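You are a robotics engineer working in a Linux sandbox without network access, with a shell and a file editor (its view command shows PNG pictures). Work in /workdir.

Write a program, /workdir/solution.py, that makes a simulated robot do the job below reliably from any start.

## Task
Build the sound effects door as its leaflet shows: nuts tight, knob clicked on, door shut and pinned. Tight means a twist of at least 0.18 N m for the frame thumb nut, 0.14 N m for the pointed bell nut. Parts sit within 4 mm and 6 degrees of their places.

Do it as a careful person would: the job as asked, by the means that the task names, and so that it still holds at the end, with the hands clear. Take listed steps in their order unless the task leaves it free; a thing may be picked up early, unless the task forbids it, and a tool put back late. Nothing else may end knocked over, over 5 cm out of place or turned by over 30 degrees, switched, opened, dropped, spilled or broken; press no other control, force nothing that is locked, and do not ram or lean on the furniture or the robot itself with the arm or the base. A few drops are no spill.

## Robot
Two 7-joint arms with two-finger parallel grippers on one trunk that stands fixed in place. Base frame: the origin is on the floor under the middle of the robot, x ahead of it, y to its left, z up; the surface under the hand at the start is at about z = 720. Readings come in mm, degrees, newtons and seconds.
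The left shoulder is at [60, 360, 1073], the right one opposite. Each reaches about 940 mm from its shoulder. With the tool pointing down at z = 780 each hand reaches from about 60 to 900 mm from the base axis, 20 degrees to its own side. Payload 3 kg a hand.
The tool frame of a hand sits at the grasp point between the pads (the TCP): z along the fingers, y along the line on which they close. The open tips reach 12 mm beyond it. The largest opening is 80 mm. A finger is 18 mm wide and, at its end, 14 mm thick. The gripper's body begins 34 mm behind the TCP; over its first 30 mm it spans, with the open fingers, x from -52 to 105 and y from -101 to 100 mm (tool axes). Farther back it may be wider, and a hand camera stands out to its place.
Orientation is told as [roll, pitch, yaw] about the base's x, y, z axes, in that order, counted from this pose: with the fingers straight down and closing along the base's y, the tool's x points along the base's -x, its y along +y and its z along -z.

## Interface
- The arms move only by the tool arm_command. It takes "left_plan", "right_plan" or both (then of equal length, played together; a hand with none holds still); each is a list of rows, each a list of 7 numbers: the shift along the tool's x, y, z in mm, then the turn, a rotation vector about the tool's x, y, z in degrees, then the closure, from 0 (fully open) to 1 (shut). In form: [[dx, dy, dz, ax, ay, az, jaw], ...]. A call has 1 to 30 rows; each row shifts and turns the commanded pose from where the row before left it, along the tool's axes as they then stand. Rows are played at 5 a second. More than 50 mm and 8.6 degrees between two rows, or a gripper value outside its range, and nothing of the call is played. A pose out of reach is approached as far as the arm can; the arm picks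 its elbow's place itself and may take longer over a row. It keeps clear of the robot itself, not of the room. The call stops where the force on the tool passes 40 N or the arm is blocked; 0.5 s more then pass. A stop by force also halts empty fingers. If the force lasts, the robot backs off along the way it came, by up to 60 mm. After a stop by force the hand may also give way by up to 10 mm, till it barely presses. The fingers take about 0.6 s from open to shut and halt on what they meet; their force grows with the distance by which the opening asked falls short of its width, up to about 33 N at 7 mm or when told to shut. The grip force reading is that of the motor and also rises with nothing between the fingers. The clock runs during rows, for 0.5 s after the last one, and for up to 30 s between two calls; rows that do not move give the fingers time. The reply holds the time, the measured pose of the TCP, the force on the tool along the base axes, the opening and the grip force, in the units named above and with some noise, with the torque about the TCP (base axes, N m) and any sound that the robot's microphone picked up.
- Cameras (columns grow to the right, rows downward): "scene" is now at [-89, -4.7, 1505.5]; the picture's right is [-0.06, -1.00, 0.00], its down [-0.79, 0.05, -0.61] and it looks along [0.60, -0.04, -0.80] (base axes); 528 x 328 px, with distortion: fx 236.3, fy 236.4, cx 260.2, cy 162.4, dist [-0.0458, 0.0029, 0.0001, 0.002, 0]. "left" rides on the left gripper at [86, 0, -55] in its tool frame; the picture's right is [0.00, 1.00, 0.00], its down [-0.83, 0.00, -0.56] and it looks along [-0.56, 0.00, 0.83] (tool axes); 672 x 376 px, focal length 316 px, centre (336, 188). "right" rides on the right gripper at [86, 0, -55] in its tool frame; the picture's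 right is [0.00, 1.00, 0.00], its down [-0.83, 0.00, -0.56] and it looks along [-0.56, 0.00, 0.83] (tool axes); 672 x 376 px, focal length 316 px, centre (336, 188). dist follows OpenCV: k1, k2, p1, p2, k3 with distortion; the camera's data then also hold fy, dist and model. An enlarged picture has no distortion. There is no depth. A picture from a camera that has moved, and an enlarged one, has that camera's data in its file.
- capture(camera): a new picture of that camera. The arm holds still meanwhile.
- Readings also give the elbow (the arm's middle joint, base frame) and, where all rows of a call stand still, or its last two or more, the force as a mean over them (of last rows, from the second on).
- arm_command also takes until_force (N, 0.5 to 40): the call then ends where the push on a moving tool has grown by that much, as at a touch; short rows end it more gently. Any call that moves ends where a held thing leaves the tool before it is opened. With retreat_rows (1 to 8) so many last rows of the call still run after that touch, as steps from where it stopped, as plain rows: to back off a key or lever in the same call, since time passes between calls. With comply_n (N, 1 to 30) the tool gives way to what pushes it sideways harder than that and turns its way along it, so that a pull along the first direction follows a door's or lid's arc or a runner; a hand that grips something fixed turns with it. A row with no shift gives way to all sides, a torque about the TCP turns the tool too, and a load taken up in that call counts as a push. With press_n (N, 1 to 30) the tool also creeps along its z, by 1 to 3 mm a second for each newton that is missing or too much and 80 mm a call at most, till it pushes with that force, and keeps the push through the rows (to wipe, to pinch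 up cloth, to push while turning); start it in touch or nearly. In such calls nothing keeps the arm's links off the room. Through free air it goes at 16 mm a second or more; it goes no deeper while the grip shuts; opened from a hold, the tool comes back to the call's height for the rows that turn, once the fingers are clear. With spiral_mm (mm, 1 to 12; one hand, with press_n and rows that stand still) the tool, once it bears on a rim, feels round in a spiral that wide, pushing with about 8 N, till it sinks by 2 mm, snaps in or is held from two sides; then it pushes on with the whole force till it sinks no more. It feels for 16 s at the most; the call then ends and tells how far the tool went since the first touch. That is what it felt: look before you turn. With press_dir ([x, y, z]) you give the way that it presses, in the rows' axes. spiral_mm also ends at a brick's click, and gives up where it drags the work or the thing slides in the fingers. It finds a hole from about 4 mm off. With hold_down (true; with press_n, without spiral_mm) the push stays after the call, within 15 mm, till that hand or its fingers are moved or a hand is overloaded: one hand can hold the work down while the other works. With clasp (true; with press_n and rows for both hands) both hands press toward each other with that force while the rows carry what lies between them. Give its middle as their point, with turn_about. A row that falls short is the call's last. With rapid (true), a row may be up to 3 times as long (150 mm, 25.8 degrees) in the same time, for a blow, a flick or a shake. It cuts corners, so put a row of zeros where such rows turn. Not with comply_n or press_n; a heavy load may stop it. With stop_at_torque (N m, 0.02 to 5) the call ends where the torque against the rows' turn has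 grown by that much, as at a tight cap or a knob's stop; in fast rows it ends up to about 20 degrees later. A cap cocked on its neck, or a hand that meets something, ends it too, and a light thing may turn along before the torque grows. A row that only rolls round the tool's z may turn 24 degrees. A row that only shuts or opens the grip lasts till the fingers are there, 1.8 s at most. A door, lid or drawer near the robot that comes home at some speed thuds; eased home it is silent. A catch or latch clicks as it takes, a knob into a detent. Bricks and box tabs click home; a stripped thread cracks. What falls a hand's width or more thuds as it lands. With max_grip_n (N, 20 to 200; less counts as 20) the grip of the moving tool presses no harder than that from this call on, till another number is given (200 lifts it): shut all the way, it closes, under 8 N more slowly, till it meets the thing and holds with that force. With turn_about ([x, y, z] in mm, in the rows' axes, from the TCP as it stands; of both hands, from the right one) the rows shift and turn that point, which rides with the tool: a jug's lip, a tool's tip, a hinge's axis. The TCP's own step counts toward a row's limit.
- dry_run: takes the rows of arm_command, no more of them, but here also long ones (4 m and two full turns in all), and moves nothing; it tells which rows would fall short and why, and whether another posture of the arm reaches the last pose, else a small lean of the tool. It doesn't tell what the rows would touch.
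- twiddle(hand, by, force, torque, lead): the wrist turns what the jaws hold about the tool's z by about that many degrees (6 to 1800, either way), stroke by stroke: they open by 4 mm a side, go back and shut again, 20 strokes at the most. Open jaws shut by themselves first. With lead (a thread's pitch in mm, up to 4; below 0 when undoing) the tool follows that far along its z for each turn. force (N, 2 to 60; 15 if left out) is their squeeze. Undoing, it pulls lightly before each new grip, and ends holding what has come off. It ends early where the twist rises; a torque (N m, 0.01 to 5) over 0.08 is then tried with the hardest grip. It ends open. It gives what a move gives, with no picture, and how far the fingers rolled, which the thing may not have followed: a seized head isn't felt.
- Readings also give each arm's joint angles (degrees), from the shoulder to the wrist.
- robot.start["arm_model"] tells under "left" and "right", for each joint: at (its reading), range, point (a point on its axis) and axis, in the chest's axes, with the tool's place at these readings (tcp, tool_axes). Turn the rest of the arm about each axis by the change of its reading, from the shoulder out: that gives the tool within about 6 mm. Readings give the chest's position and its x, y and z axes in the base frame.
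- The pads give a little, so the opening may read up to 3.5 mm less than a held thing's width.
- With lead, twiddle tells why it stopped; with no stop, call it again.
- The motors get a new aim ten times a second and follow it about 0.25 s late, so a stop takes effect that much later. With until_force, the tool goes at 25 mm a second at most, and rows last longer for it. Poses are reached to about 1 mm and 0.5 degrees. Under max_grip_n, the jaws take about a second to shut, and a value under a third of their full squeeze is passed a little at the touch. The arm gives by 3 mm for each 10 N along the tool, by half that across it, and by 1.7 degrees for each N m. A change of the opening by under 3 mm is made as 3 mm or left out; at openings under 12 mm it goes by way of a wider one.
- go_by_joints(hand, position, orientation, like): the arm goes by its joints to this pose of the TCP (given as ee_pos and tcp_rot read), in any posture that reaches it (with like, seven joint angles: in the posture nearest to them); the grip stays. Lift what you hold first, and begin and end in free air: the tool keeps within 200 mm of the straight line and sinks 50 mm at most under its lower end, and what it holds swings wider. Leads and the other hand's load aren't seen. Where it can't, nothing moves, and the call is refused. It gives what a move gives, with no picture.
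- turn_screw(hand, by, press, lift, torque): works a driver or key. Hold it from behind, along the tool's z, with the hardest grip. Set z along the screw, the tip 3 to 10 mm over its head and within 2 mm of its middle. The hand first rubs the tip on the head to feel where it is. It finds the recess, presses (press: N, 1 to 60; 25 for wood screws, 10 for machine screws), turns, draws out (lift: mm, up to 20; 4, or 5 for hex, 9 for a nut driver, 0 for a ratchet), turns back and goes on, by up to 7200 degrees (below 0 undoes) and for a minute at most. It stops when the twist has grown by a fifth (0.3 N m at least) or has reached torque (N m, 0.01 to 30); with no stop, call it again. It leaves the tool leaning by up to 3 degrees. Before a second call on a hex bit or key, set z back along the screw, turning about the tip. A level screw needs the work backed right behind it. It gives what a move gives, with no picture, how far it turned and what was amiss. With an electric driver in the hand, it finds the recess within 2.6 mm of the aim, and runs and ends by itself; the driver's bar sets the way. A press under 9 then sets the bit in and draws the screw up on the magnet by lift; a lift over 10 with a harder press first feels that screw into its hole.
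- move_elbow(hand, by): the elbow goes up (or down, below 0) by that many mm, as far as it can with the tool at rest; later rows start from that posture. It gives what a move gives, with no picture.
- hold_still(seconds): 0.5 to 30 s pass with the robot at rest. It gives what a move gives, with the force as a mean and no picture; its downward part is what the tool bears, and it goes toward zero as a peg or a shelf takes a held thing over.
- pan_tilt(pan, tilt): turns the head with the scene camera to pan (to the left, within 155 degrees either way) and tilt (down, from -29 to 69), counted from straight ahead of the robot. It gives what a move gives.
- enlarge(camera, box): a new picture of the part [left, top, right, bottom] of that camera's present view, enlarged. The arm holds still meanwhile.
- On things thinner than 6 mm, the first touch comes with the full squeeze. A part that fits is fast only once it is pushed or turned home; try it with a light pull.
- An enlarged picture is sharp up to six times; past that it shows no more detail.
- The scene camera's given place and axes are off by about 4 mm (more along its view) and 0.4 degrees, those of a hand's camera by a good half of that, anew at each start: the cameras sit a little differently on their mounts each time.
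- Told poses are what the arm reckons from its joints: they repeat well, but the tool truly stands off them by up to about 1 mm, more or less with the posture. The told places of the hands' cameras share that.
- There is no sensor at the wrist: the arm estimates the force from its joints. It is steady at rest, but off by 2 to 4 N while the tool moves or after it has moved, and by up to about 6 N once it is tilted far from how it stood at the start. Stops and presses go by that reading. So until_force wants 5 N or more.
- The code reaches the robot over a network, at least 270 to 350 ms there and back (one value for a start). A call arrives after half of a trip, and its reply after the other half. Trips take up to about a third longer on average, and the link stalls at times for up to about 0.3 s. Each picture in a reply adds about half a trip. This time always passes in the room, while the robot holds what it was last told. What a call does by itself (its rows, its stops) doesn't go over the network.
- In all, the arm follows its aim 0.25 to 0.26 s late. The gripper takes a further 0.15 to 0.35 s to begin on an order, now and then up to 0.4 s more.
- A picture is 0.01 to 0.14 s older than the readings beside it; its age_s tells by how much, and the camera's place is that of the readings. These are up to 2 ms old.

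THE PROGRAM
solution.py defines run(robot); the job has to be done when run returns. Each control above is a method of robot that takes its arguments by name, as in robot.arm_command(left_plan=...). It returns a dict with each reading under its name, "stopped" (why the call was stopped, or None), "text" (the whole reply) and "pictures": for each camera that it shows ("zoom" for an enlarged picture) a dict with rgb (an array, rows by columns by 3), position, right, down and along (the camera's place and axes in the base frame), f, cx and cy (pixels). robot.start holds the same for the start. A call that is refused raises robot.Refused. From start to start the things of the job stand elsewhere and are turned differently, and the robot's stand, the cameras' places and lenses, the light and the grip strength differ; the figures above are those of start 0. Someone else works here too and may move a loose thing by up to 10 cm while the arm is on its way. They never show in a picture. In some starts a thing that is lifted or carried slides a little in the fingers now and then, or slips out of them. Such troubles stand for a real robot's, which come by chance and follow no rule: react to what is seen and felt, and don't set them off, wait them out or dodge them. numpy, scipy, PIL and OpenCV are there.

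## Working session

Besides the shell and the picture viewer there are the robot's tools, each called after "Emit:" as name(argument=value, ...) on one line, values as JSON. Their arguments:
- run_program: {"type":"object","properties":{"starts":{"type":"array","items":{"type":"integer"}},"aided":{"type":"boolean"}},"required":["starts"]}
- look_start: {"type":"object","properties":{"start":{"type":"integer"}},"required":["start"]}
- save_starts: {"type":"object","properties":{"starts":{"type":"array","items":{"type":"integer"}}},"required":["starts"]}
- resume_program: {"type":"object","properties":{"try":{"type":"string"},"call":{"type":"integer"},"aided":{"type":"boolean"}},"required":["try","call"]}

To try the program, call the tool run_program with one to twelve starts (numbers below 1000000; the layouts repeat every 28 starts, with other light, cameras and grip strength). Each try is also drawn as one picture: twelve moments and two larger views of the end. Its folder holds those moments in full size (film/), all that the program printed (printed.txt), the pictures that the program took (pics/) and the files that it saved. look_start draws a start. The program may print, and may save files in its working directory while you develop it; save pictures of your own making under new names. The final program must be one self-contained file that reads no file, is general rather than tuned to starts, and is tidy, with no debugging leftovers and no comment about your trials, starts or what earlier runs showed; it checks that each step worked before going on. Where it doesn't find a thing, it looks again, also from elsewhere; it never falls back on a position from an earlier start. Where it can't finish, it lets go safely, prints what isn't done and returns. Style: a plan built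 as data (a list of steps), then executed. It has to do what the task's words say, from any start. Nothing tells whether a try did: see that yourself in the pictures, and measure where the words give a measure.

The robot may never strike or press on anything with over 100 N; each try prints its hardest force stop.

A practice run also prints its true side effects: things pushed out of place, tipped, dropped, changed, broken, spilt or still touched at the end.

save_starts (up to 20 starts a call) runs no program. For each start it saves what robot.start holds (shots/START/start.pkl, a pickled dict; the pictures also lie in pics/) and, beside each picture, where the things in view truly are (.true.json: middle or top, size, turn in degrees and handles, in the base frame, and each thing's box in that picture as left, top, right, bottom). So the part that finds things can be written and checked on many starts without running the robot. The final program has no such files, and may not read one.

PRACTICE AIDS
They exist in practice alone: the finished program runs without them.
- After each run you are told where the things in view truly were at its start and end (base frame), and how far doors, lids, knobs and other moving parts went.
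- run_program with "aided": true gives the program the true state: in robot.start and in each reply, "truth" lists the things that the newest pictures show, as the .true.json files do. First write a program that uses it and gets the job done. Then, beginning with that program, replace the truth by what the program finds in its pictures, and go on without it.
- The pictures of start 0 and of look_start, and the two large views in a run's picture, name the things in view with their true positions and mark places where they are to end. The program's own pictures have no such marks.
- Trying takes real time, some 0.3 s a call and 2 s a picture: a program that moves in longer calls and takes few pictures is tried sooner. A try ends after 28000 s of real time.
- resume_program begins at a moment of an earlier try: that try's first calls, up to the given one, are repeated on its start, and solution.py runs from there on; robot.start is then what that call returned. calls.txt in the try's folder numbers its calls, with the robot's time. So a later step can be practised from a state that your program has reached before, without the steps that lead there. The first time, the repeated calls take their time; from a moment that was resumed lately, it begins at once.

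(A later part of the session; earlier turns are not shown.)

```bash
cd /workdir && cat src/70_cell.py src/77_survey.py
```

```text
# ---------------------------------------------------------------- the robot and its table

PADS = shift(0, 0, PAD_MIDDLE)
SLIDE_IN_HAND = (0.7, 0.3, 0.7, 0.7, 1.5, 0.7)
LOOSE_ON_TABLE = (6, 6, 0.7, 0.1, 0.1, 5)
FREE = (5, 5, 5, 5, 5, 5)
NEAR, WIDE, WIDEST = (1.5, 1.2, 0.8, 0.8), (5, 2.5, 1.2, 0.8), (12, 8, 5, 2.5, 1.2, 0.8)
SLIDES = (2, -2, 4, -4, 6.5, -6.5, 9, -9, 13, -13, 20, -20)
STANCE_ERROR = (1.2, 1.2, 1.2, 0.12, 0.12, 0.12)
NEARLY_SHUT = 2


class Cell:
    """The robot, the things on its table and what is known of where they are."""

    def __init__(self, robot):
        self.robot, self.readings = robot, dict(robot.start)
        self.arms = [Arm(self, side) for side in ("left", "right")]
        self.table, self.scene_lens, self.pan = None, np.eye(4), robot.start["head pan, tilt"][0]
        self.done, self.ajar = [], NEARLY_SHUT
        self.things = {kind: Thing(kind, kind) for kind in SHAPES if kind != "thumb nut"}
        self.things.update({name: Thing(name, "thumb nut") for name in ("first nut", "second nut")})

    def __getitem__(self, name):
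        return self.things[name]

    def call(self, control, **arguments):
        try:
            reply = getattr(self.robot, control)(**arguments)
        except self.robot.Refused as refusal:
            raise Trouble(f"{control} was refused: {refusal}") from None
        self.readings.update(reply)
        reply["stopped"] = reply.get("stopped") or next((key for key in reply if "out of reach" in key), None)
        for arm in self.arms:
            if arm.load:
                self.move(arm.load, arm.pose @ arm.in_hand)
        return reply

    def nudge(self, moves, rows=1):
        """Shifts the aims of both hands at once."""
        plans = {f"{arm.side}_plan": [[*(move @ arm.pose[:3, :3] / rows).tolist(), 0, 0, 0, arm.jaw]] * rows
                 for arm, move in moves.items()}
        return self.call("arm_command", **plans)

    def known(self):
        return [thing for thing in self.things.values() if thing.pose is not None]

    def built(self):
        return [self["plinth"]] + [thing for thing in self.things.values() if thing.fitted_by]

    def companions(self, thing):
        """A thing, and what goes with it where someone moves it."""
        return {"plinth": self.built(), "door": [thing, self["door rest"]]}.get(thing.kind, [thing])

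    def move(self, thing, pose):
        """Takes a thing to be at a pose, with all that is fitted to it."""
        for other in self.built()[1:]:
            if other.fitted_by.host == thing.name:
                self.move(other, pose @ inv(thing.pose) @ other.pose)
        thing.pose = pose

    def loose(self):
        return [thing for thing in self.known() if not thing.fitted_by and not self.holder(thing)]

    def holder(self, thing):
        return next((arm for arm in self.arms if arm.load is thing), None)

    def room(self, solids=(), without=()):
        """The things that no hand holds, and further solids that are given with many poses."""
        points = [thing.points() for thing in self.known() if not self.holder(thing) and thing not in without]
        points += [self.table.clutter] if self.table else []
        return Room(np.vstack(points + [skin(every(solids), 16.0), [[0, 0, 0]]]))

    def robot_solids(self):
        return [solid for arm in self.arms for solid in single(arm.solids(arm.joints, loaded=False))]

    def zoom(self, camera, size, middle, half):
        """The data of an enlargement, whose box is kept within a picture of that size."""
        middle = np.clip(middle, half + 0.01, size - half - 0.01)
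        return self.call("enlarge", camera=camera, box=np.r_[middle - half, middle + half].tolist())["pictures"]["zoom"]

    def enlarge(self, picture, point, across):
        """An enlarged picture that is about so many mm high round a point, if the point is in view."""
        local = apply(inv(picture.eye), point)
        if local[2] < 20 or not picture.shows(picture.pixels(local)):
            return []
        half = picture.size / 2 / np.clip(picture.size[1] * local[2] / (picture.f * across), 1.5, 6)
        data = self.zoom(picture.camera, picture.size, picture.pixels(local) + 0.5, half)
        return [Picture(data, picture.camera, picture.stance, picture.lens, picture.blockers)]

    def park(self):
        for arm in sorted(self.arms, key=lambda arm: -abs(arm.pose[1, 3])):
            arm.park()

    def overview(self, aside=0):
        """One sharp picture of all the table within reach, pieced together from enlargements of the scene."""
        self.park()
        self.call("pan_tilt", pan=self.pan + aside, tilt=48)
        scene, tiles = self.robot.start["pictures"]["scene"], []
        size = np.array(scene["rgb"].shape[1::-1])
        half = size / 2 * scene["f"] / OVERVIEW_FOCUS
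        for sight in map(np.array, itertools.product((0, -0.49, 0.49), (-0.12, 0.17, -0.41))):
            middle = sight * (1 + scene["dist"][0] * (sight @ sight)) * scene["f"] + (scene["cx"], scene["cy"])
            tiles.append(self.zoom("scene", size, middle, half))
        return Picture(stitched(tiles), "scene", told_pose(tiles[0]), self.scene_lens, self.robot_solids())

    def pivot(self, thing):
        """The unknown pose of a fitted part's pivot on its host; after its step it is expected right on its seat."""
        step, to_host = thing.fitted_by, inv(self[thing.fitted_by.host].pose)
        pose, seat = (to_host @ whole @ shift(step.pivot) for whole in (thing.pose, step.seat(self)))
        if step not in self.done:
            return Unknown(pose, step.play)
        spin = azimuth((inv(seat) @ pose)[:2, 0])
        spin = spin if thing.kind in ROUND + ("door",) else 180 * round(spin / 180)
        return Unknown(seat @ turn(Z, spin), np.multiply(step.play, (1, 1, 0.25, 1, 1, 1)), pose)

    def chain(self, thing, chains, camera, doubt=1.0, slid=0):
        """The links of a thing's pose, with the freedoms that it has where it is."""
        if thing not in chains:
            arm, step = self.holder(thing), thing.fitted_by
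            if arm:
                slide = np.multiply(SLIDE_IN_HAND, (doubt, 1, doubt, 1, doubt, 1))
                slide += 0 if camera == arm.side else STANCE_ERROR
                chains[thing] = [arm.pose, Unknown(PADS @ turn(Y, slid), slide), inv(PADS) @ arm.in_hand]
            elif step:
                host = self.chain(self[step.host], chains, camera)
                chains[thing] = host + [self.pivot(thing), inv(shift(step.pivot))]
            elif thing.rest is None:
                chains[thing] = [Unknown(thing.pose @ shift(thing.centre), FREE), shift(-thing.centre)]
            else:
                chains[thing] = [Unknown(thing.spot(), LOOSE_ON_TABLE), thing.rest]
        return chains[thing]

    def attempt(self, pictures, things, reaches, slid=0):
        """One fit of things to pictures: the things' chains and the shares of their edges that were found."""
        camera, chains, errors = pictures[0].camera, {}, {id(pictures[0].stance): np.eye(4)}
        views = [(picture, [picture.stance, errors.setdefault(id(picture.stance), Unknown(np.eye(4), STANCE_ERROR)),
                            picture.lens], picture.blockers, []) for picture in pictures]
        items = [(thing.shape, self.chain(thing, chains, camera, reaches[0] / 1.5, slid)) for thing in things]
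        others = [solid for thing in self.known() if thing not in things for solid in thing.solids()]
        return chains, np.array(fit(views, items, others, reaches))

    def merit(self, chains, shares):
        """How well a fit explains its pictures; a slide in a hand has to earn its keep."""
        slides = [twist(inv(PADS) @ chain[1].pose) for thing, chain in chains.items() if self.holder(thing)]
        return shares.sum() - min(0.02 * np.abs(slides).sum(), 0.2)

    def measure(self, pictures, things, needed=None, least=0.5):
        """Fits things to pictures, in the terms of the first picture's stance.

        Returns the needed things that agree too little with the pictures; if there are any, nothing changes.
        """
        chains, shares = self.attempt(pictures, things, NEAR)
        wider = [(WIDE, 0, 0.97, shares.size), (WIDEST, 0, 0.6, shares.size)]
        wider += [(WIDE, slid, 0.8, 1) for slid in SLIDES if self.holder(things[0])]
        for reaches, slid, enough, count in wider:
            if shares[:count].min() < enough:
                other = self.attempt(pictures, things, reaches, slid)
                if self.merit(*other) > self.merit(chains, shares) + 0.02:
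                    chains, shares = other
        unseen = [thing for thing, share in zip(things, shares) if share < least and thing in (needed or things)]
        if not unseen:
            moved = list(things) + (self.built() if self["plinth"] in chains else [])
            for thing, chain in [(thing, self.chain(thing, chains, pictures[0].camera)) for thing in moved]:
                thing.pose = chain_pose(chain)
                if self.holder(thing):
                    self.holder(thing).in_hand = chain_pose(chain[1:])
        return unseen


# ---------------------------------------------------------------- finding the kit

LARGE = ("plinth", "door", "hinge post", "latch post", "lintel")
SMALL = ("first nut", "second nut", "bell nut", "pin", "knob", "dome")
FAINT, LIKELY, CONFIRMED, SURE = 0.3, 0.5, 0.62, 0.8
LEAN = 8
SCENE_ERROR, MOUNT_ERROR = (4, 4, 5, 0.4, 0.4, 0.4), (3, 3, 5, 0.3, 0.3, 0.3)


def sightings(cell, search, thing, rests, middle, radius, lean=0):
    others = [other for other in cell.known() if other not in cell.companions(thing) and not cell.holder(other)]
    return search.find(thing, rests, middle, radius, others, cell.table, lean)


def relocate(cell, thing, pose, rest):
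    cell.move(thing, pose)
    thing.rest = rest
    if rest is None:
        thing.rest_as_it_is()
    elif thing.kind == "door" and np.allclose(rest, LAID_OUT["door"]):
        cell["door rest"].pose = thing.spot()


def hand_view(cell, point, distance, elevation, unlike=()):
    """A picture of a point by an empty hand, or None; unlike some others, if it can be, in its side and its camera."""
    sides = itertools.product(range(0, 360, 30), (elevation, elevation - 15, elevation - 30))
    eyes = [aim(point, side, lowered, distance) for side, lowered in sides]
    solids = [solid for thing in cell.known() for solid in thing.solids()]
    sights = [(point + 35 * unit(eye[:3, 3] - point))[None] for eye in eyes]
    costs = [1 + eye[2, 2] + 3 * hidden(sight, eye[:3, 3], solids)[0] + CHANCE.uniform(0, 0.2)
             + sum(3 * (eye[:3, 2] @ picture.eye[:3, 2]) ** 4 for picture in unlike)
             for eye, sight in zip(eyes, sights)]
    cases = []
    for arm in (arm for arm in cell.arms if not arm.load):
        posture, cost = viewpoint(cell, arm, eyes, costs, arm.other.berth(arm.other.waiting()))
        if posture is not None:
            cases.append((-cost - 0.4 * any(picture.camera == arm.side for picture in unlike), arm, posture))
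    if not cases:
        return None
    _, arm, posture = best_first(cases)[0]
    arm.other.park()
    arm.set_opening(80)
    arm.travel(posture)
    return arm.capture()


def views(cell, near):
    """Pictures in which to search, each with a circle: first round a place, then farther and from elsewhere."""
    overview = cell.overview()
    yield overview, near, 220
    yield hand_view(cell, near, 400, 85), near, 300
    yield overview, near, 800
    for aside in (40, -40):
        yield cell.overview(aside), 700 * heading(cell.pan + aside), 500
    places = ground(near, 620, 280)
    for place in sorted(places[cell.table.margin(places) > 0], key=lambda place: np.linalg.norm(place - near)):
        yield hand_view(cell, place, 420, 70), place, 300


def confirm(cell, thing, pose):
    """The score, pose and rest from a close look or two at a thing that seems to be about there, as it is laid out."""
    middle, rest, pictures, found = apply(pose, thing.centre), LAID_OUT[thing.kind], [], [NOT_FOUND]
    while len(pictures) < 2 and found[0][0] < SURE:
        with supposing(cell):
            relocate(cell, thing, pose, rest)
            pictures.append(hand_view(cell, middle, 190 + thing.size / 2, 65, pictures))
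        if pictures[-1] is None:
            break
        search = Search(pictures[-1], cell.table)
        found = best_first(found + sightings(cell, search, thing, [rest], middle, 25 + thing.size / 5))
    return found[0]


def fallen_rests(thing):
    """The ways in which a part may lie on the table or on the plinth, or stand in its holder."""
    raised = [shift(0, 0, PLINTH_HEIGHT) @ rest for rest in RESTS[thing.kind]]
    return RESTS[thing.kind] + raised + ([LAID_OUT["door"]] if thing.kind == "door" else [])


def weigh(cell, thing, pose, rest, pictures, searches):
    """The score, pose and rest that a guess comes to in several pictures; with no rest it is free in all ways."""
    others = [other for other in cell.known() if not (rest is LAID_OUT["door"] and other.kind == "door rest")]
    solids = [solid for other in others for solid in other.solids()]
    with supposing(cell):
        thing.pose, thing.rest = pose if rest is not None else climb(thing, pose, searches, solids), rest
        chains, (share,) = cell.attempt(pictures, [thing], WIDE if rest is not None else (2.5, 1.2, 0.8))
    pose = chain_pose(chains[thing])
    paint = np.mean([search.paint_scores(thing, pose[None], solids) for search in searches])
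    sunken = apply(pose, thing.skin)[:, 2].min() < TABLE_Z - 3
    if sunken or overlaps(thing, pose, [other for other in others if other.firm], 3):
        return 0.0, pose, rest
    return share * min(1.0, 0.25 + paint) * (1 if rest is not None else 0.92), pose, rest


def examine(cell, thing, pose):
    """The score, pose and rest from two close looks at a thing that seems to be about there, however it lies."""
    pictures, searches, guesses = [], [], []
    for _ in range(2):
        with supposing(cell):
            thing.pose, middle = pose, apply(pose, thing.centre)
            picture = hand_view(cell, middle, 190 + thing.size / 2, 65, [search.picture for search in searches])
        if picture is None:
            break
        searches.append(Search(picture, cell.table))
        found = sightings(cell, searches[-1], thing, fallen_rests(thing), middle, 45 + thing.size / 5, LEAN)
        guesses += [case for case in distinct(found, thing) if case[0] > FAINT][:8]
        if not guesses:
            return NOT_FOUND
        pose = best_first(guesses)[0][1]
        pictures += [picture] + (cell.enlarge(picture, apply(pose, thing.centre), 80) if thing.kind in ROUND else [])
    cases = [weigh(cell, thing, pose, rest, pictures, searches) for _, pose, rest in guesses]
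    if all(score < SURE for score, _, _ in cases):
        cases += [weigh(cell, thing, pose, None, pictures, searches) for _, pose, _ in guesses]
    return max(cases, key=lambda case: case[0] * np.sqrt(detail(thing, case[1], pictures)), default=NOT_FOUND)


def detail(thing, pose, pictures):
    """How many edges a thing would show. More are better proof: an overturned nut shows all of an upright one's."""
    count = 0
    for eye in (picture.eye[:3, 3] for picture in pictures):
        points, _, weights = thing.shape.contour(apply(inv(pose), eye))
        count += weights[~hidden(apply(pose, points), eye, thing.shape.placed(pose))].sum()
    return count


def distinct(sighted, thing):
    """The sightings that are not much like a better one."""
    kept = []
    for case in sighted[:-1]:
        points = apply(case[1], [thing.centre, thing.centre + 30 * Z])
        if not any(rest is case[2] and np.abs(apply(pose, [thing.centre, thing.centre + 30 * Z]) - points).max() < 6
                   for _, pose, rest in kept):
            kept.append(case)
    return kept


def locate(cell, thing, near, fallen):
    """Finds a thing that is not where it was thought to be, beginning near a place.

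    The longer nothing better is found, the weaker a sighting will do.
    """
    rests, lean, least, check = (fallen_rests(thing), LEAN, FAINT, examine) if fallen else (
        [LAID_OUT[thing.kind]], 0, LIKELY, confirm)
    tried, best = [np.full(3, np.inf)], NOT_FOUND
    for count, (picture, middle, radius) in enumerate(views(cell, near * (1, 1, 0) + TABLE_Z * Z)):
        found = sightings(cell, Search(picture, cell.table), thing, rests, middle, radius, lean) if picture else []
        enough, most = max(0.76 - 0.03 * count, LIKELY + 0.05), len(tried) + 2
        for pose in (pose for score, pose, _ in found if score > least):
            place = apply(pose, thing.centre)
            if best[0] < enough and len(tried) < most and np.linalg.norm(tried - place, axis=1).min() > 30:
                tried.append(place)
                best = best_first([best, check(cell, thing, pose)])[0]
        if best[0] >= enough:
            relocate(cell, thing, *best[1:])
            return cell.table.clear_round(thing.points())
    raise Trouble(f"the {thing.name} is not found")


def follow_moves(cell, search):
    """Follows the loose things that the head now sees in another place than before."""
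    for thing in cell.loose():
        if thing.name in LARGE[1:] + SMALL + ("pin block",):
            found = sightings(cell, search, thing, [thing.rest], thing.middle(), 130)
            unmoved = [score for score, pose, _ in found[:-1]
                       if np.linalg.norm(apply(pose, thing.centre) - thing.middle()) < 8]
            if found[0][0] > max(unmoved + [CONFIRMED]) + 0.12:
                relocate(cell, thing, *found[0][1:])


def mount_from_fingers(pictures):
    """The share of the open fingers' edges that the best fit finds, and how the camera sits according to it."""
    guesses, cases = itertools.product(range(-6, 7, 2), range(-6, 7, 2), range(-12, 13, 3)), []
    for guess in sorted(guesses, key=lambda guess: np.linalg.norm(np.divide(guess, MOUNT_ERROR[:3]))):
        mount = Unknown(np.eye(4), MOUNT_ERROR, shift(guess))
        views = [(picture, [LENS, mount], [], []) for picture in pictures]
        cases.append((fit(views, [(open_fingers(), [np.eye(4)])], reaches=(2.5, 1.2, 0.7))[0], mount))
        if cases[-1][0] > 0.96:
            break
    return best_first(cases)[0]


def calibrate(cell, arm):
    """Finds how a hand's camera sits on its mount, from the hand's fingers and two views of the plinth."""
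    plinth, pictures = cell["plinth"], []
    arm.other.park()
    arm.set_opening(80)
    for _ in range(2):
        eyes = [aim(plinth.pose[:3, 3], side, 60, 260) for side in range(0, 360, 30)]
        costs = [sum(8 * max(eye[:2, 2] @ earlier.eye[:2, 2], 0) for earlier in pictures) + CHANCE.uniform(0, 0.5)
                 for eye in eyes]
        posture, _ = viewpoint(cell, arm, eyes, costs, arm.other.berth())
        if posture is None:
            raise Trouble(f"the {arm.side} hand cannot see the plinth")
        arm.travel(posture)
        pictures.append(arm.capture())
    fingers = [closer for side in (46, -46) for closer in cell.enlarge(pictures[-1], apply(arm.pose, (0, side, 3)), 30)]
    finger_share, mount = mount_from_fingers(fingers)
    item = plinth.shape, cell.chain(plinth, {}, arm.side)
    shots = [(picture, [picture.stance, Unknown(np.eye(4), np.divide(STANCE_ERROR, 2)), LENS]) for picture in pictures]
    plinth_share, = fit([(picture, eye + [mount.pose], picture.blockers, []) for picture, eye in shots], [item],
                        reaches=(8, 4, 2))
    if finger_share < SURE or plinth_share < CONFIRMED:
        raise Trouble(f"the {arm.side} camera's view does not agree with its place")
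    of_plinth = [(picture, eye + [mount], picture.blockers, [item]) for picture, eye in shots]
    of_fingers = [(picture, [LENS, mount], [], [(open_fingers(), [np.eye(4)])]) for picture in fingers]
    fit(of_plinth + of_fingers, [], reaches=(2, 1.2, 0.7))
    arm.lens, plinth.pose = LENS @ mount.pose, chain_pose(item[1])


def trim_scene_camera(cell, picture, plinth_spread):
    """Finds how the scene camera sits on its mount, and measures the things on the table anew."""
    things, error = cell.loose(), Unknown(np.eye(4), SCENE_ERROR, picture.lens)
    spreads = [plinth_spread if thing is cell["plinth"] else 12 for thing in things]
    chains = [[Unknown(thing.spot(), (spread, spread, 0.3, 0.1, 0.1, spread / 4)), thing.rest]
              for thing, spread in zip(things, spreads)]
    items = [(thing.shape, chain) for thing, chain in zip(things, chains)]
    fit([(picture, [picture.stance, error], picture.blockers, [])], items, reaches=(8, 4, 2, 1.2))
    for thing, chain in zip(things, chains):
        thing.pose = chain_pose(chain)
    cell.scene_lens = picture.lens = error.pose
    picture.eye = picture.stance @ picture.lens


def survey(cell):
    """Finds everything that the head sees, and returns the parts that a hand should look at."""
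    search = Search(cell.overview())
    cell.table, doubtful = Table(search), []
    for thing in cell.known():
        thing.lose()
    for name in LARGE + ("leaflet", "pin block") + SMALL:
        thing, plinth = cell[name], cell["plinth"].pose
        middle = search.middle if plinth is None else plinth[:3, 3]
        score, thing.pose, _ = sightings(cell, search, thing, [thing.rest], middle, 480)[0]
        if name in SMALL or name in LARGE and score < SURE:
            doubtful.append(thing)
        if score < LIKELY - 0.05:
            thing.pose = None
        elif name in LARGE:
            trim_scene_camera(cell, search.picture, 12)
        if name == "lintel" and cell["door"].pose is not None:
            cell["door rest"].pose = cell["door"].spot()
    return doubtful


def make_sure_of(cell, thing):
    """Looks closely at a thing that the head has seen, and searches for it if it is not there."""
    score, thing.pose, _ = NOT_FOUND if thing.pose is None else confirm(cell, thing, thing.pose)
    if score < CONFIRMED:
        thing.pose = None
        locate(cell, thing, 600 * heading(cell.pan), fallen=False)
    relocate(cell, thing, thing.pose, thing.rest)


def align_scene_camera(cell):
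    """Makes the head see the plinth where the hands have measured it."""
    picture, plinth = cell.overview(), cell["plinth"]
    score, seen, _ = sightings(cell, Search(picture, cell.table), plinth, [plinth.rest], plinth.middle(), 40)[0]
    if score < LIKELY:
        raise Trouble("the head does not see the plinth where the hands did")
    amend = shift((plinth.middle() - apply(seen, plinth.centre)) * (1, 1, 0))
    for thing in cell.loose():
        if thing is not plinth:
            thing.pose = amend @ thing.pose
    picture.lens = inv(picture.stance) @ amend @ picture.eye
    trim_scene_camera(cell, picture, 0.5)


def find_kit(cell):
    """Finds all parts, and how the three cameras sit."""
    doubtful, plinth = survey(cell), cell["plinth"]
    make_sure_of(cell, plinth)
    for arm in sorted(cell.arms, key=lambda arm: np.linalg.norm(arm.pose[:3, 3] - plinth.pose[:3, 3])):
        calibrate(cell, arm)
    align_scene_camera(cell)
    for thing in doubtful:
        if thing is not plinth:
            make_sure_of(cell, thing)
    search = Search(cell.overview(), cell.table)
    follow_moves(cell, search)
    cell.table.note_clutter(search, [solid for thing in cell.known() for solid in thing.solids()])
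```

```bash
cd /workdir && cat src/80_skills.py src/85_actions.py
```

```text
# ---------------------------------------------------------------- handling parts


def look_at(cell, arm, part, least=0.5):
    """Measures a part with a hand's camera, and tells whether it is where it was thought to be."""
    picture = arm.capture()
    closer = cell.enlarge(picture, part.middle(), 80) if part.kind in ROUND else []
    return not cell.measure([picture] + closer, [part], least=least)


def close_on(arm, part, grip, spin=np.eye(4)):
    tool = part.pose @ spin @ grip.tool
    stopped = any(arm.line(goal, 4, until_force=7)["stopped"] for goal in (tool @ shift(0, 0, -25), tool))
    if not stopped:
        arm.set_opening(0)
    if stopped or not grip.width - 5 < arm.opening < grip.width + 2:
        grip.cost += 1
        let_go(arm, grip)
        raise Trouble(f"the {arm.side} hand has not got the {part.name}")
    arm.load, arm.grip, arm.in_hand = part, grip, inv(grip.tool)


def let_go(arm, grip):
    arm.load = None
    arm.set_opening(grip.opening)
    arm.glide(arm.pose @ shift(0, 0, -STAND_OFF), 10)


def check_hold(cell, arm):
    if not look_at(cell, arm, arm.load):
        raise Trouble(f"the {arm.load.name} is not seen in the {arm.side} hand")


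def check_place(cell, arm, part):
    if not look_at(cell, arm, part, 0.4 if part.faint else 0.72):
        part.lose()
        raise Trouble(f"the {part.name} is not where it was")


def pick_up(cell, part, stand):
    arm = stand.arm
    arm.other.park()
    arm.set_opening(stand.grip.opening)
    arm.travel(stand.postures[0])
    part.spin(stand.symmetry)
    check_place(cell, arm, part)
    close_on(arm, part, stand.grip)
    arm.glide(shift(0, 0, LIFT) @ arm.pose, 8)
    check_hold(cell, arm)


def hand_over(cell, part, giver, taker, postures):
    giving, taking, spin = postures
    taker.arm.park()
    giver.arm.travel(giving[1])
    check_hold(cell, giver.arm)
    taker.arm.set_opening(taker.grip.opening)
    taker.arm.travel(taking[0])
    if not look_at(cell, taker.arm, part):
        taker.grip.cost += 1
        raise Trouble(f"the {taker.arm.side} hand does not see the {part.name}")
    close_on(taker.arm, part, taker.grip, spin)
    let_go(giver.arm, giver.grip)
    part.spin(spin)
    giver.arm.park()
    check_hold(cell, taker.arm)


def fetch(cell, part, way):
    """Brings a part into the last hand of a way, and returns that stand."""
    if not cell.holder(part):
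        pick_up(cell, part, way.stands[0])
    for giver, taker, postures in zip(way.stands, way.stands[1:], way.meetings):
        hand_over(cell, part, giver, taker, postures)
    return way.stands[-1]


def set_down(cell, part, stand, spot, rest):
    """Lowers a held part till it meets the table, and lets it go."""
    arm, pose = stand.arm, spot @ rest @ stand.symmetry
    arm.other.park()
    arm.travel(stand.postures[2])
    height = 8 if look_at(cell, arm, part) else 30
    arm.glide(shift(0, 0, height) @ pose @ inv(arm.in_hand))
    if not arm.line(shift(0, 0, -height) @ pose @ inv(arm.in_hand), 1.5, until_force=5)["stopped"]:
        raise Trouble(f"the {part.name} meets no table")
    part.pose, part.rest = pose, rest @ stand.symmetry
    let_go(arm, stand.grip)
    check_place(cell, arm, part)


def move_to_better_spot(cell, step, cost_as_it_lies=np.inf):
    """Tells whether a better spot for the step's part was found."""
    part, found = cell[step.part], way_to_better_spot(cell, step, cost_as_it_lies)
    if found:
        way, spot, rest = found
        set_down(cell, part, fetch(cell, part, way), spot, rest)
    return bool(found)


def sweep_clear(cell, part):
    """Pushes a part that no hand can grip towards open ground; it has to be found anew afterwards."""
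    found = best_sweep(cell, part)
    if not found:
        part.lose()
        raise Trouble(f"no hand reaches the {part.name}")
    arm, postures = found
    above, behind, pushed, away = arm.tool(postures)
    arm.other.park()
    arm.set_opening(0)
    arm.travel(postures[0])
    if not arm.line(behind, 4, until_force=7)["stopped"]:
        arm.line(pushed, 4, until_force=8)
    moved = (arm.pose[:3, 3] - behind[:3, 3]) * (1, 1, 0)
    arm.glide(shift(away[:3, 3] - pushed[:3, 3]) @ arm.pose, 8)
    part.pose = shift(moved) @ part.pose
    arm.park()
    part.lose()


def put_away(cell, arm):
    """Sets a hand's load down on a free spot: lying if the hand can lay it, or else as it hangs."""
    part = arm.load
    for rest in RESTS[part.kind] + [resting(part.kind, part.pose[2, :3])]:
        for spot in free_spots(cell, part, rest)[:20]:
            for stand in picks(cell, part, spot @ rest, [arm.grip]):
                if stand.arm is arm:
                    return set_down(cell, part, stand, spot, rest)
    raise Trouble(f"no free spot is found for the {part.name}")


# ---------------------------------------------------------------- fitting parts

THREAD_PITCH, TURNS_AT_A_GO = 1.0, 1.5


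class Fitting:
    """The work on one step, once a hand holds its part."""

    def __init__(self, cell, step, stand):
        self.cell, self.step, self.stand, self.planned_seat = cell, step, stand, step.seat(cell)
        self.arm, self.part = stand.arm, cell[step.part]

    def tool(self, height, aside=(0, 0, 0), spin=0):
        """The tool's pose with the part so high over its seat."""
        over = shift(np.add(aside, height * Z)) @ turn(Z, spin)
        return self.step.seat(self.cell) @ over @ self.stand.symmetry @ inv(self.arm.in_hand)

    def height(self):
        return apply(inv(self.step.seat(self.cell)), self.part.pose[:3, 3])[2]

    def pictures(self, arm, closely=True):
        picture = arm.capture()
        marks = apply(self.part.pose, self.step.marks) if closely else ()
        return [picture] + [closer for mark in marks for closer in self.cell.enlarge(picture, mark, 75)]

    def measure(self, pictures):
        """Measures the part and all that is built."""
        things = [self.part] + [thing for thing in self.cell.built() if thing is not self.part]
        unseen = self.cell.measure(pictures, things, needed=[self.part, self.cell[self.step.host], self.cell["plinth"]])
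        if unseen:
            raise Trouble(f"the {unseen[0].name} is not where it should be")

    def hover(self, posts):
        """Brings the part to just over its place and measures it there."""
        watcher = self.arm.other
        watcher.park()
        self.arm.travel(self.stand.postures[0])
        watcher.travel(posts[-1])
        small = self.part.kind in ROUND
        self.measure(self.pictures(self.arm, small) + self.pictures(watcher, small))
        self.arm.glide(self.step.standing_off(self.cell) @ self.tool(self.step.depth + HOVER))
        self.arm.glide(self.tool(self.step.depth + HOVER), 8)
        pictures = self.pictures(self.arm)
        for posture in posts[::-1]:
            watcher.travel(posture)
            pictures += self.pictures(watcher)
        self.measure(pictures)

    def enter(self, down_to, force):
        self.arm.glide(self.tool(self.step.depth + 3), 3)
        return self.arm.line(self.tool(down_to), 2, until_force=force)

    def bears(self):
        """Whether a part that is pressed past its seat has come to bear on it."""
        return -1.5 < self.height() < 2.5

    def release(self):
        self.part.fitted_by = self.step
        let_go(self.arm, self.stand.grip)

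    def lower(self):
        """Lets a part down into its place, and wiggles it if it binds on the way."""
        self.enter(-2.5, 12)
        if 2.5 < self.height() < self.step.depth - 2:
            heights = np.arange(self.height(), -2.5, -1.0)
            self.arm.play([self.tool(height, spin=0.7 * np.sin(k * np.pi / 3)) for k, height in enumerate(heights)],
                          until_force=24)
        if not self.bears():
            raise Trouble(f"the {self.part.name} does not go in")
        self.release()
        self.part.pose = self.step.seat(self.cell) @ self.stand.symmetry

    def hang(self):
        self.enter(-2.5, 12)
        if not self.bears():
            raise Trouble("the door does not go onto its pintles")
        self.arm.line(door_seat(self.cell, self.cell.ajar - NEARLY_SHUT) @ inv(self.arm.in_hand), 2)
        self.release()

    def click(self):
        """Squeezes the knob home between its hand and the other hand's fingertips behind the door."""
        worker, backer, seat, postures = self.arm, self.arm.other, self.step.seat(self.cell), self.stand.backing
        push, moved = -seat[:3, 2], seat @ inv(self.planned_seat)
        backer.set_opening(0)
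        backer.travel(postures[0])
        backer.glide(shift(-8.5 * push) @ moved @ backer.tool(postures[1]), 5)
        self.enter(2, 8)
        if self.height() > 5:
            raise Trouble("the knob does not go onto its spindle")
        aims, before = {arm: arm.pose[:3, 3] for arm in (worker, backer)}, worker.reading("ft_force")
        moves, heard = {worker: 1.2 * push, backer: -1.0 * push}, None
        while not heard and (before - worker.reading("ft_force")) @ push < 34 and self.height() > -10:
            heard = self.cell.nudge(moves).get("heard")
            aims = {arm: aims[arm] + moves[arm] for arm in aims}
        self.cell.nudge({arm: ((arm.pose[:3, 3] - aims[arm]) @ push + 3 * (arm is backer)) * push for arm in aims}, 3)
        backer.glide(backer.tool(postures[0]))
        if not heard:
            raise Trouble("the knob does not click")
        self.part.fast = True
        self.release()

    def bolt(self):
        """Sets the pin into the hasp, leads the hasp over the latch and lets the pin drop through both."""
        self.enter(PIN_SHANK - 6.5, 8)
        if self.height() > PIN_SHANK - 4.5:
            raise Trouble("the pin does not go into the hasp")
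        self.cell.move(self.cell["door"], door_seat(self.cell, 0))
        latch = apply(self.cell["latch post"].pose, LATCH_EYE)
        aside = apply(inv(self.step.seat(self.cell)), latch) * (1, 1, 0)
        self.arm.line(self.tool(PIN_SHANK - 7.5, aside), 1.5, until_force=8)
        self.arm.line(self.tool(self.step.drop, aside), 2, until_force=8)
        if self.height() > self.step.drop + 2:
            raise Trouble("the pin does not go into the latch")
        self.release()
        self.part.pose = self.step.seat(self.cell) @ self.stand.symmetry

    def screw(self):
        """Sets a nut on its stud and turns it tight."""
        self.enter(2, 6)
        if self.height() > self.step.depth - 2.5:
            raise Trouble(f"the {self.part.name} does not go onto its stud")
        if self.height() < 3.5:
            self.part.in_doubt = True
            raise Trouble(f"the {self.part.name} meets no thread, so it may be upside down")
        self.part.fitted_by, self.arm.load = self.step, None
        self.tighten()

    def tighten(self):
        """Turns a nut that stands on its stud till its twist is well over what is asked.

        The hand is set anew on the stud's axis after each few strokes, since it wanders while it turns.
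        """
        arm, grip, height, stopped = self.arm, self.stand.grip, self.height(), None
        arm.set_opening(grip.opening)
        arm.other.park()
        for margin in 8 * [1.4] + 2 * [1.2]:
            self.part.pose = self.step.seat(self.cell) @ shift(0, 0, height) @ self.stand.symmetry
            tool = shift(Z) @ self.part.pose @ grip.tool
            arm.glide(frame((align(arm.pose[:3, 2], tool[:3, 2]) @ arm.pose)[:3, :3], tool[:3, 3]), 4)
            stopped = self.cell.call("twiddle", hand=arm.side, by=360 * TURNS_AT_A_GO, lead=THREAD_PITCH,
                                     torque=margin * self.step.torque)["stopped"]
            arm.jaw, height = 1 - arm.opening / 80, max(height - TURNS_AT_A_GO * THREAD_PITCH, 0)
            if stopped:
                break
        self.part.fast = "torque asked for" in (stopped or "")
        self.release()
        if not self.part.fast:
            raise Trouble(f"the {self.part.name} does not get tight")
        self.part.pose = self.step.seat(self.cell) @ self.stand.symmetry

    def carry_out(self, posts):
        self.hover(posts)
        try:
            self.step.drive(self)
        except Trouble:
            if self.arm.load:
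                self.arm.line(self.tool(self.step.depth + HOVER), 3)
            raise


# ---------------------------------------------------------------- the actions of the plan


def bring_within_reach(cell, step):
    """Moves a part to a better spot now, if it can, where it could not be fitted well from where it lies."""
    part = cell[step.part]
    with foreseeing(cell, step):
        cost = np.inf if cell.holder(part) else way_to_fit(cell, step).cost
    part.handy = cost < GOOD_ENOUGH or move_to_better_spot(cell, step, cost)
    if cell.holder(part):
        put_away(cell, cell.holder(part))


def look_over(cell, part):
    """Pictures of a part from wherever a hand sees it well."""
    picture = hand_view(cell, part.middle(), 280, 50)
    if picture is None:
        raise Trouble(f"no hand can see the {part.name}")
    return [picture] + cell.enlarge(picture, part.middle(), 140)


def seen_on_frame(cell, part, pictures, least=0.5):
    things = [part] + [thing for thing in cell.built() if thing is not part]
    return not cell.measure(pictures, things, needed=[part], least=least)


def inspect(cell, step, pictures):
    """Checks that a part sits in its place."""
    part = cell[step.part]
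    if not seen_on_frame(cell, part, pictures):
        part.lose()
        raise Trouble(f"the {part.name} is not seen in its place")
    error = inv(step.seat(cell)) @ part.pose
    if np.linalg.norm(apply(error, step.pivot) - step.pivot) > 3.5 or angle_between(error[:3, 2], Z) > 5:
        part.fast = False
        if not step.torque:
            part.rest_as_it_is()
        raise Trouble(f"the {part.name} is not home")


def found_in_place(cell, step):
    """Whether a part that was lost close to its place is there after all, or on the way in."""
    part, seat = cell[step.part], step.seat(cell)
    if np.linalg.norm(apply(seat, part.centre) - part.last_seen) > 100 or step.backed and not part.fast:
        return False
    with supposing(cell):
        part.pose = seat
        pictures = look_over(cell, part)
    for height in np.arange(0, step.depth, 5):
        part.pose, part.fitted_by = seat @ shift(0, 0, height), step
        if seen_on_frame(cell, part, pictures, CONFIRMED):
            return True
    part.pose, part.fitted_by = None, None
    return False


def tighten_again(cell, step):
    stand = min(placings(cell, step), key=lambda stand: stand.cost, default=None)
    if not stand:
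        raise Trouble(f"no hand reaches the {step.part}")
    fitting = Fitting(cell, step, stand)
    stand.arm.travel(stand.postures[0])
    if not seen_on_frame(cell, fitting.part, fitting.pictures(stand.arm)):
        fitting.part.lose()
        raise Trouble(f"the {step.part} is not seen on its stud")
    fitting.tighten()


def make_room(cell, part):
    """Moves a neighbour away that keeps the hands from a part, and tells whether that was done."""
    for step in PLAN[len(cell.done):]:
        other = cell[step.part]
        if other is not part and other in cell.loose() and near_to(part.points(), other.points(), 70).any():
            with supposing(cell):
                other.pose = None
                freed = picks(cell, part, part.pose)
            if freed and persist(cell, move_to_better_spot, step):
                return True
    return False


def fit_part(cell, step):
    part = cell[step.part]
    if part.fitted_by:
        if step.torque and not part.fast:
            tighten_again(cell, step)
        return inspect(cell, step, look_over(cell, part))
    way, posts = watched_way(cell, step)
    if not way and move_to_better_spot(cell, step):
        way, posts = watched_way(cell, step)
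    if not way:
        if not cell.holder(part) and not make_room(cell, part):
            sweep_clear(cell, part)
        raise Trouble(f"no way was found to fit the {part.name}")
    fitting = Fitting(cell, step, way.stands[-1])
    fetch(cell, part, way)
    fitting.carry_out(posts)
    inspect(cell, step, fitting.pictures(fitting.arm) + fitting.pictures(fitting.arm.other, not step.torque))
    fitting.arm.other.park()


def door_ajar(cell):
    return -azimuth((inv(cell["hinge post"].pose) @ cell["door"].pose)[:2, 0])


def shut_door(cell, step):
    """Takes an open door by its top and swings it to."""
    door = cell["door"]
    if door_ajar(cell) < NEARLY_SHUT + 2:
        return
    stand = min(swings(cell, door_ajar(cell)), key=lambda stand: stand.cost, default=None)
    if not stand:
        raise Trouble("no hand can shut the door")
    arm = stand.arm
    arm.other.park()
    arm.set_opening(stand.grip.opening)
    arm.travel(stand.postures[0])
    if cell.measure([arm.capture()], cell.built(), needed=[door]):
        raise Trouble("the door is not where it was")
    close_on(arm, door, stand.grip)
    start, ajar = arm.pose, door_ajar(cell)
    try:
        arm.expect_free(arm.play([door_seat(cell, angle) @ inv(door_seat(cell, ajar)) @ start
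                                  for angle in np.linspace(ajar, 0.5, int(ajar / 2) + 2)[1:]]))
    finally:
        let_go(arm, stand.grip)
    if cell.measure([arm.capture()], cell.built(), needed=[door]) or door_ajar(cell) > NEARLY_SHUT + 2:
        raise Trouble("the door is not shut")
```

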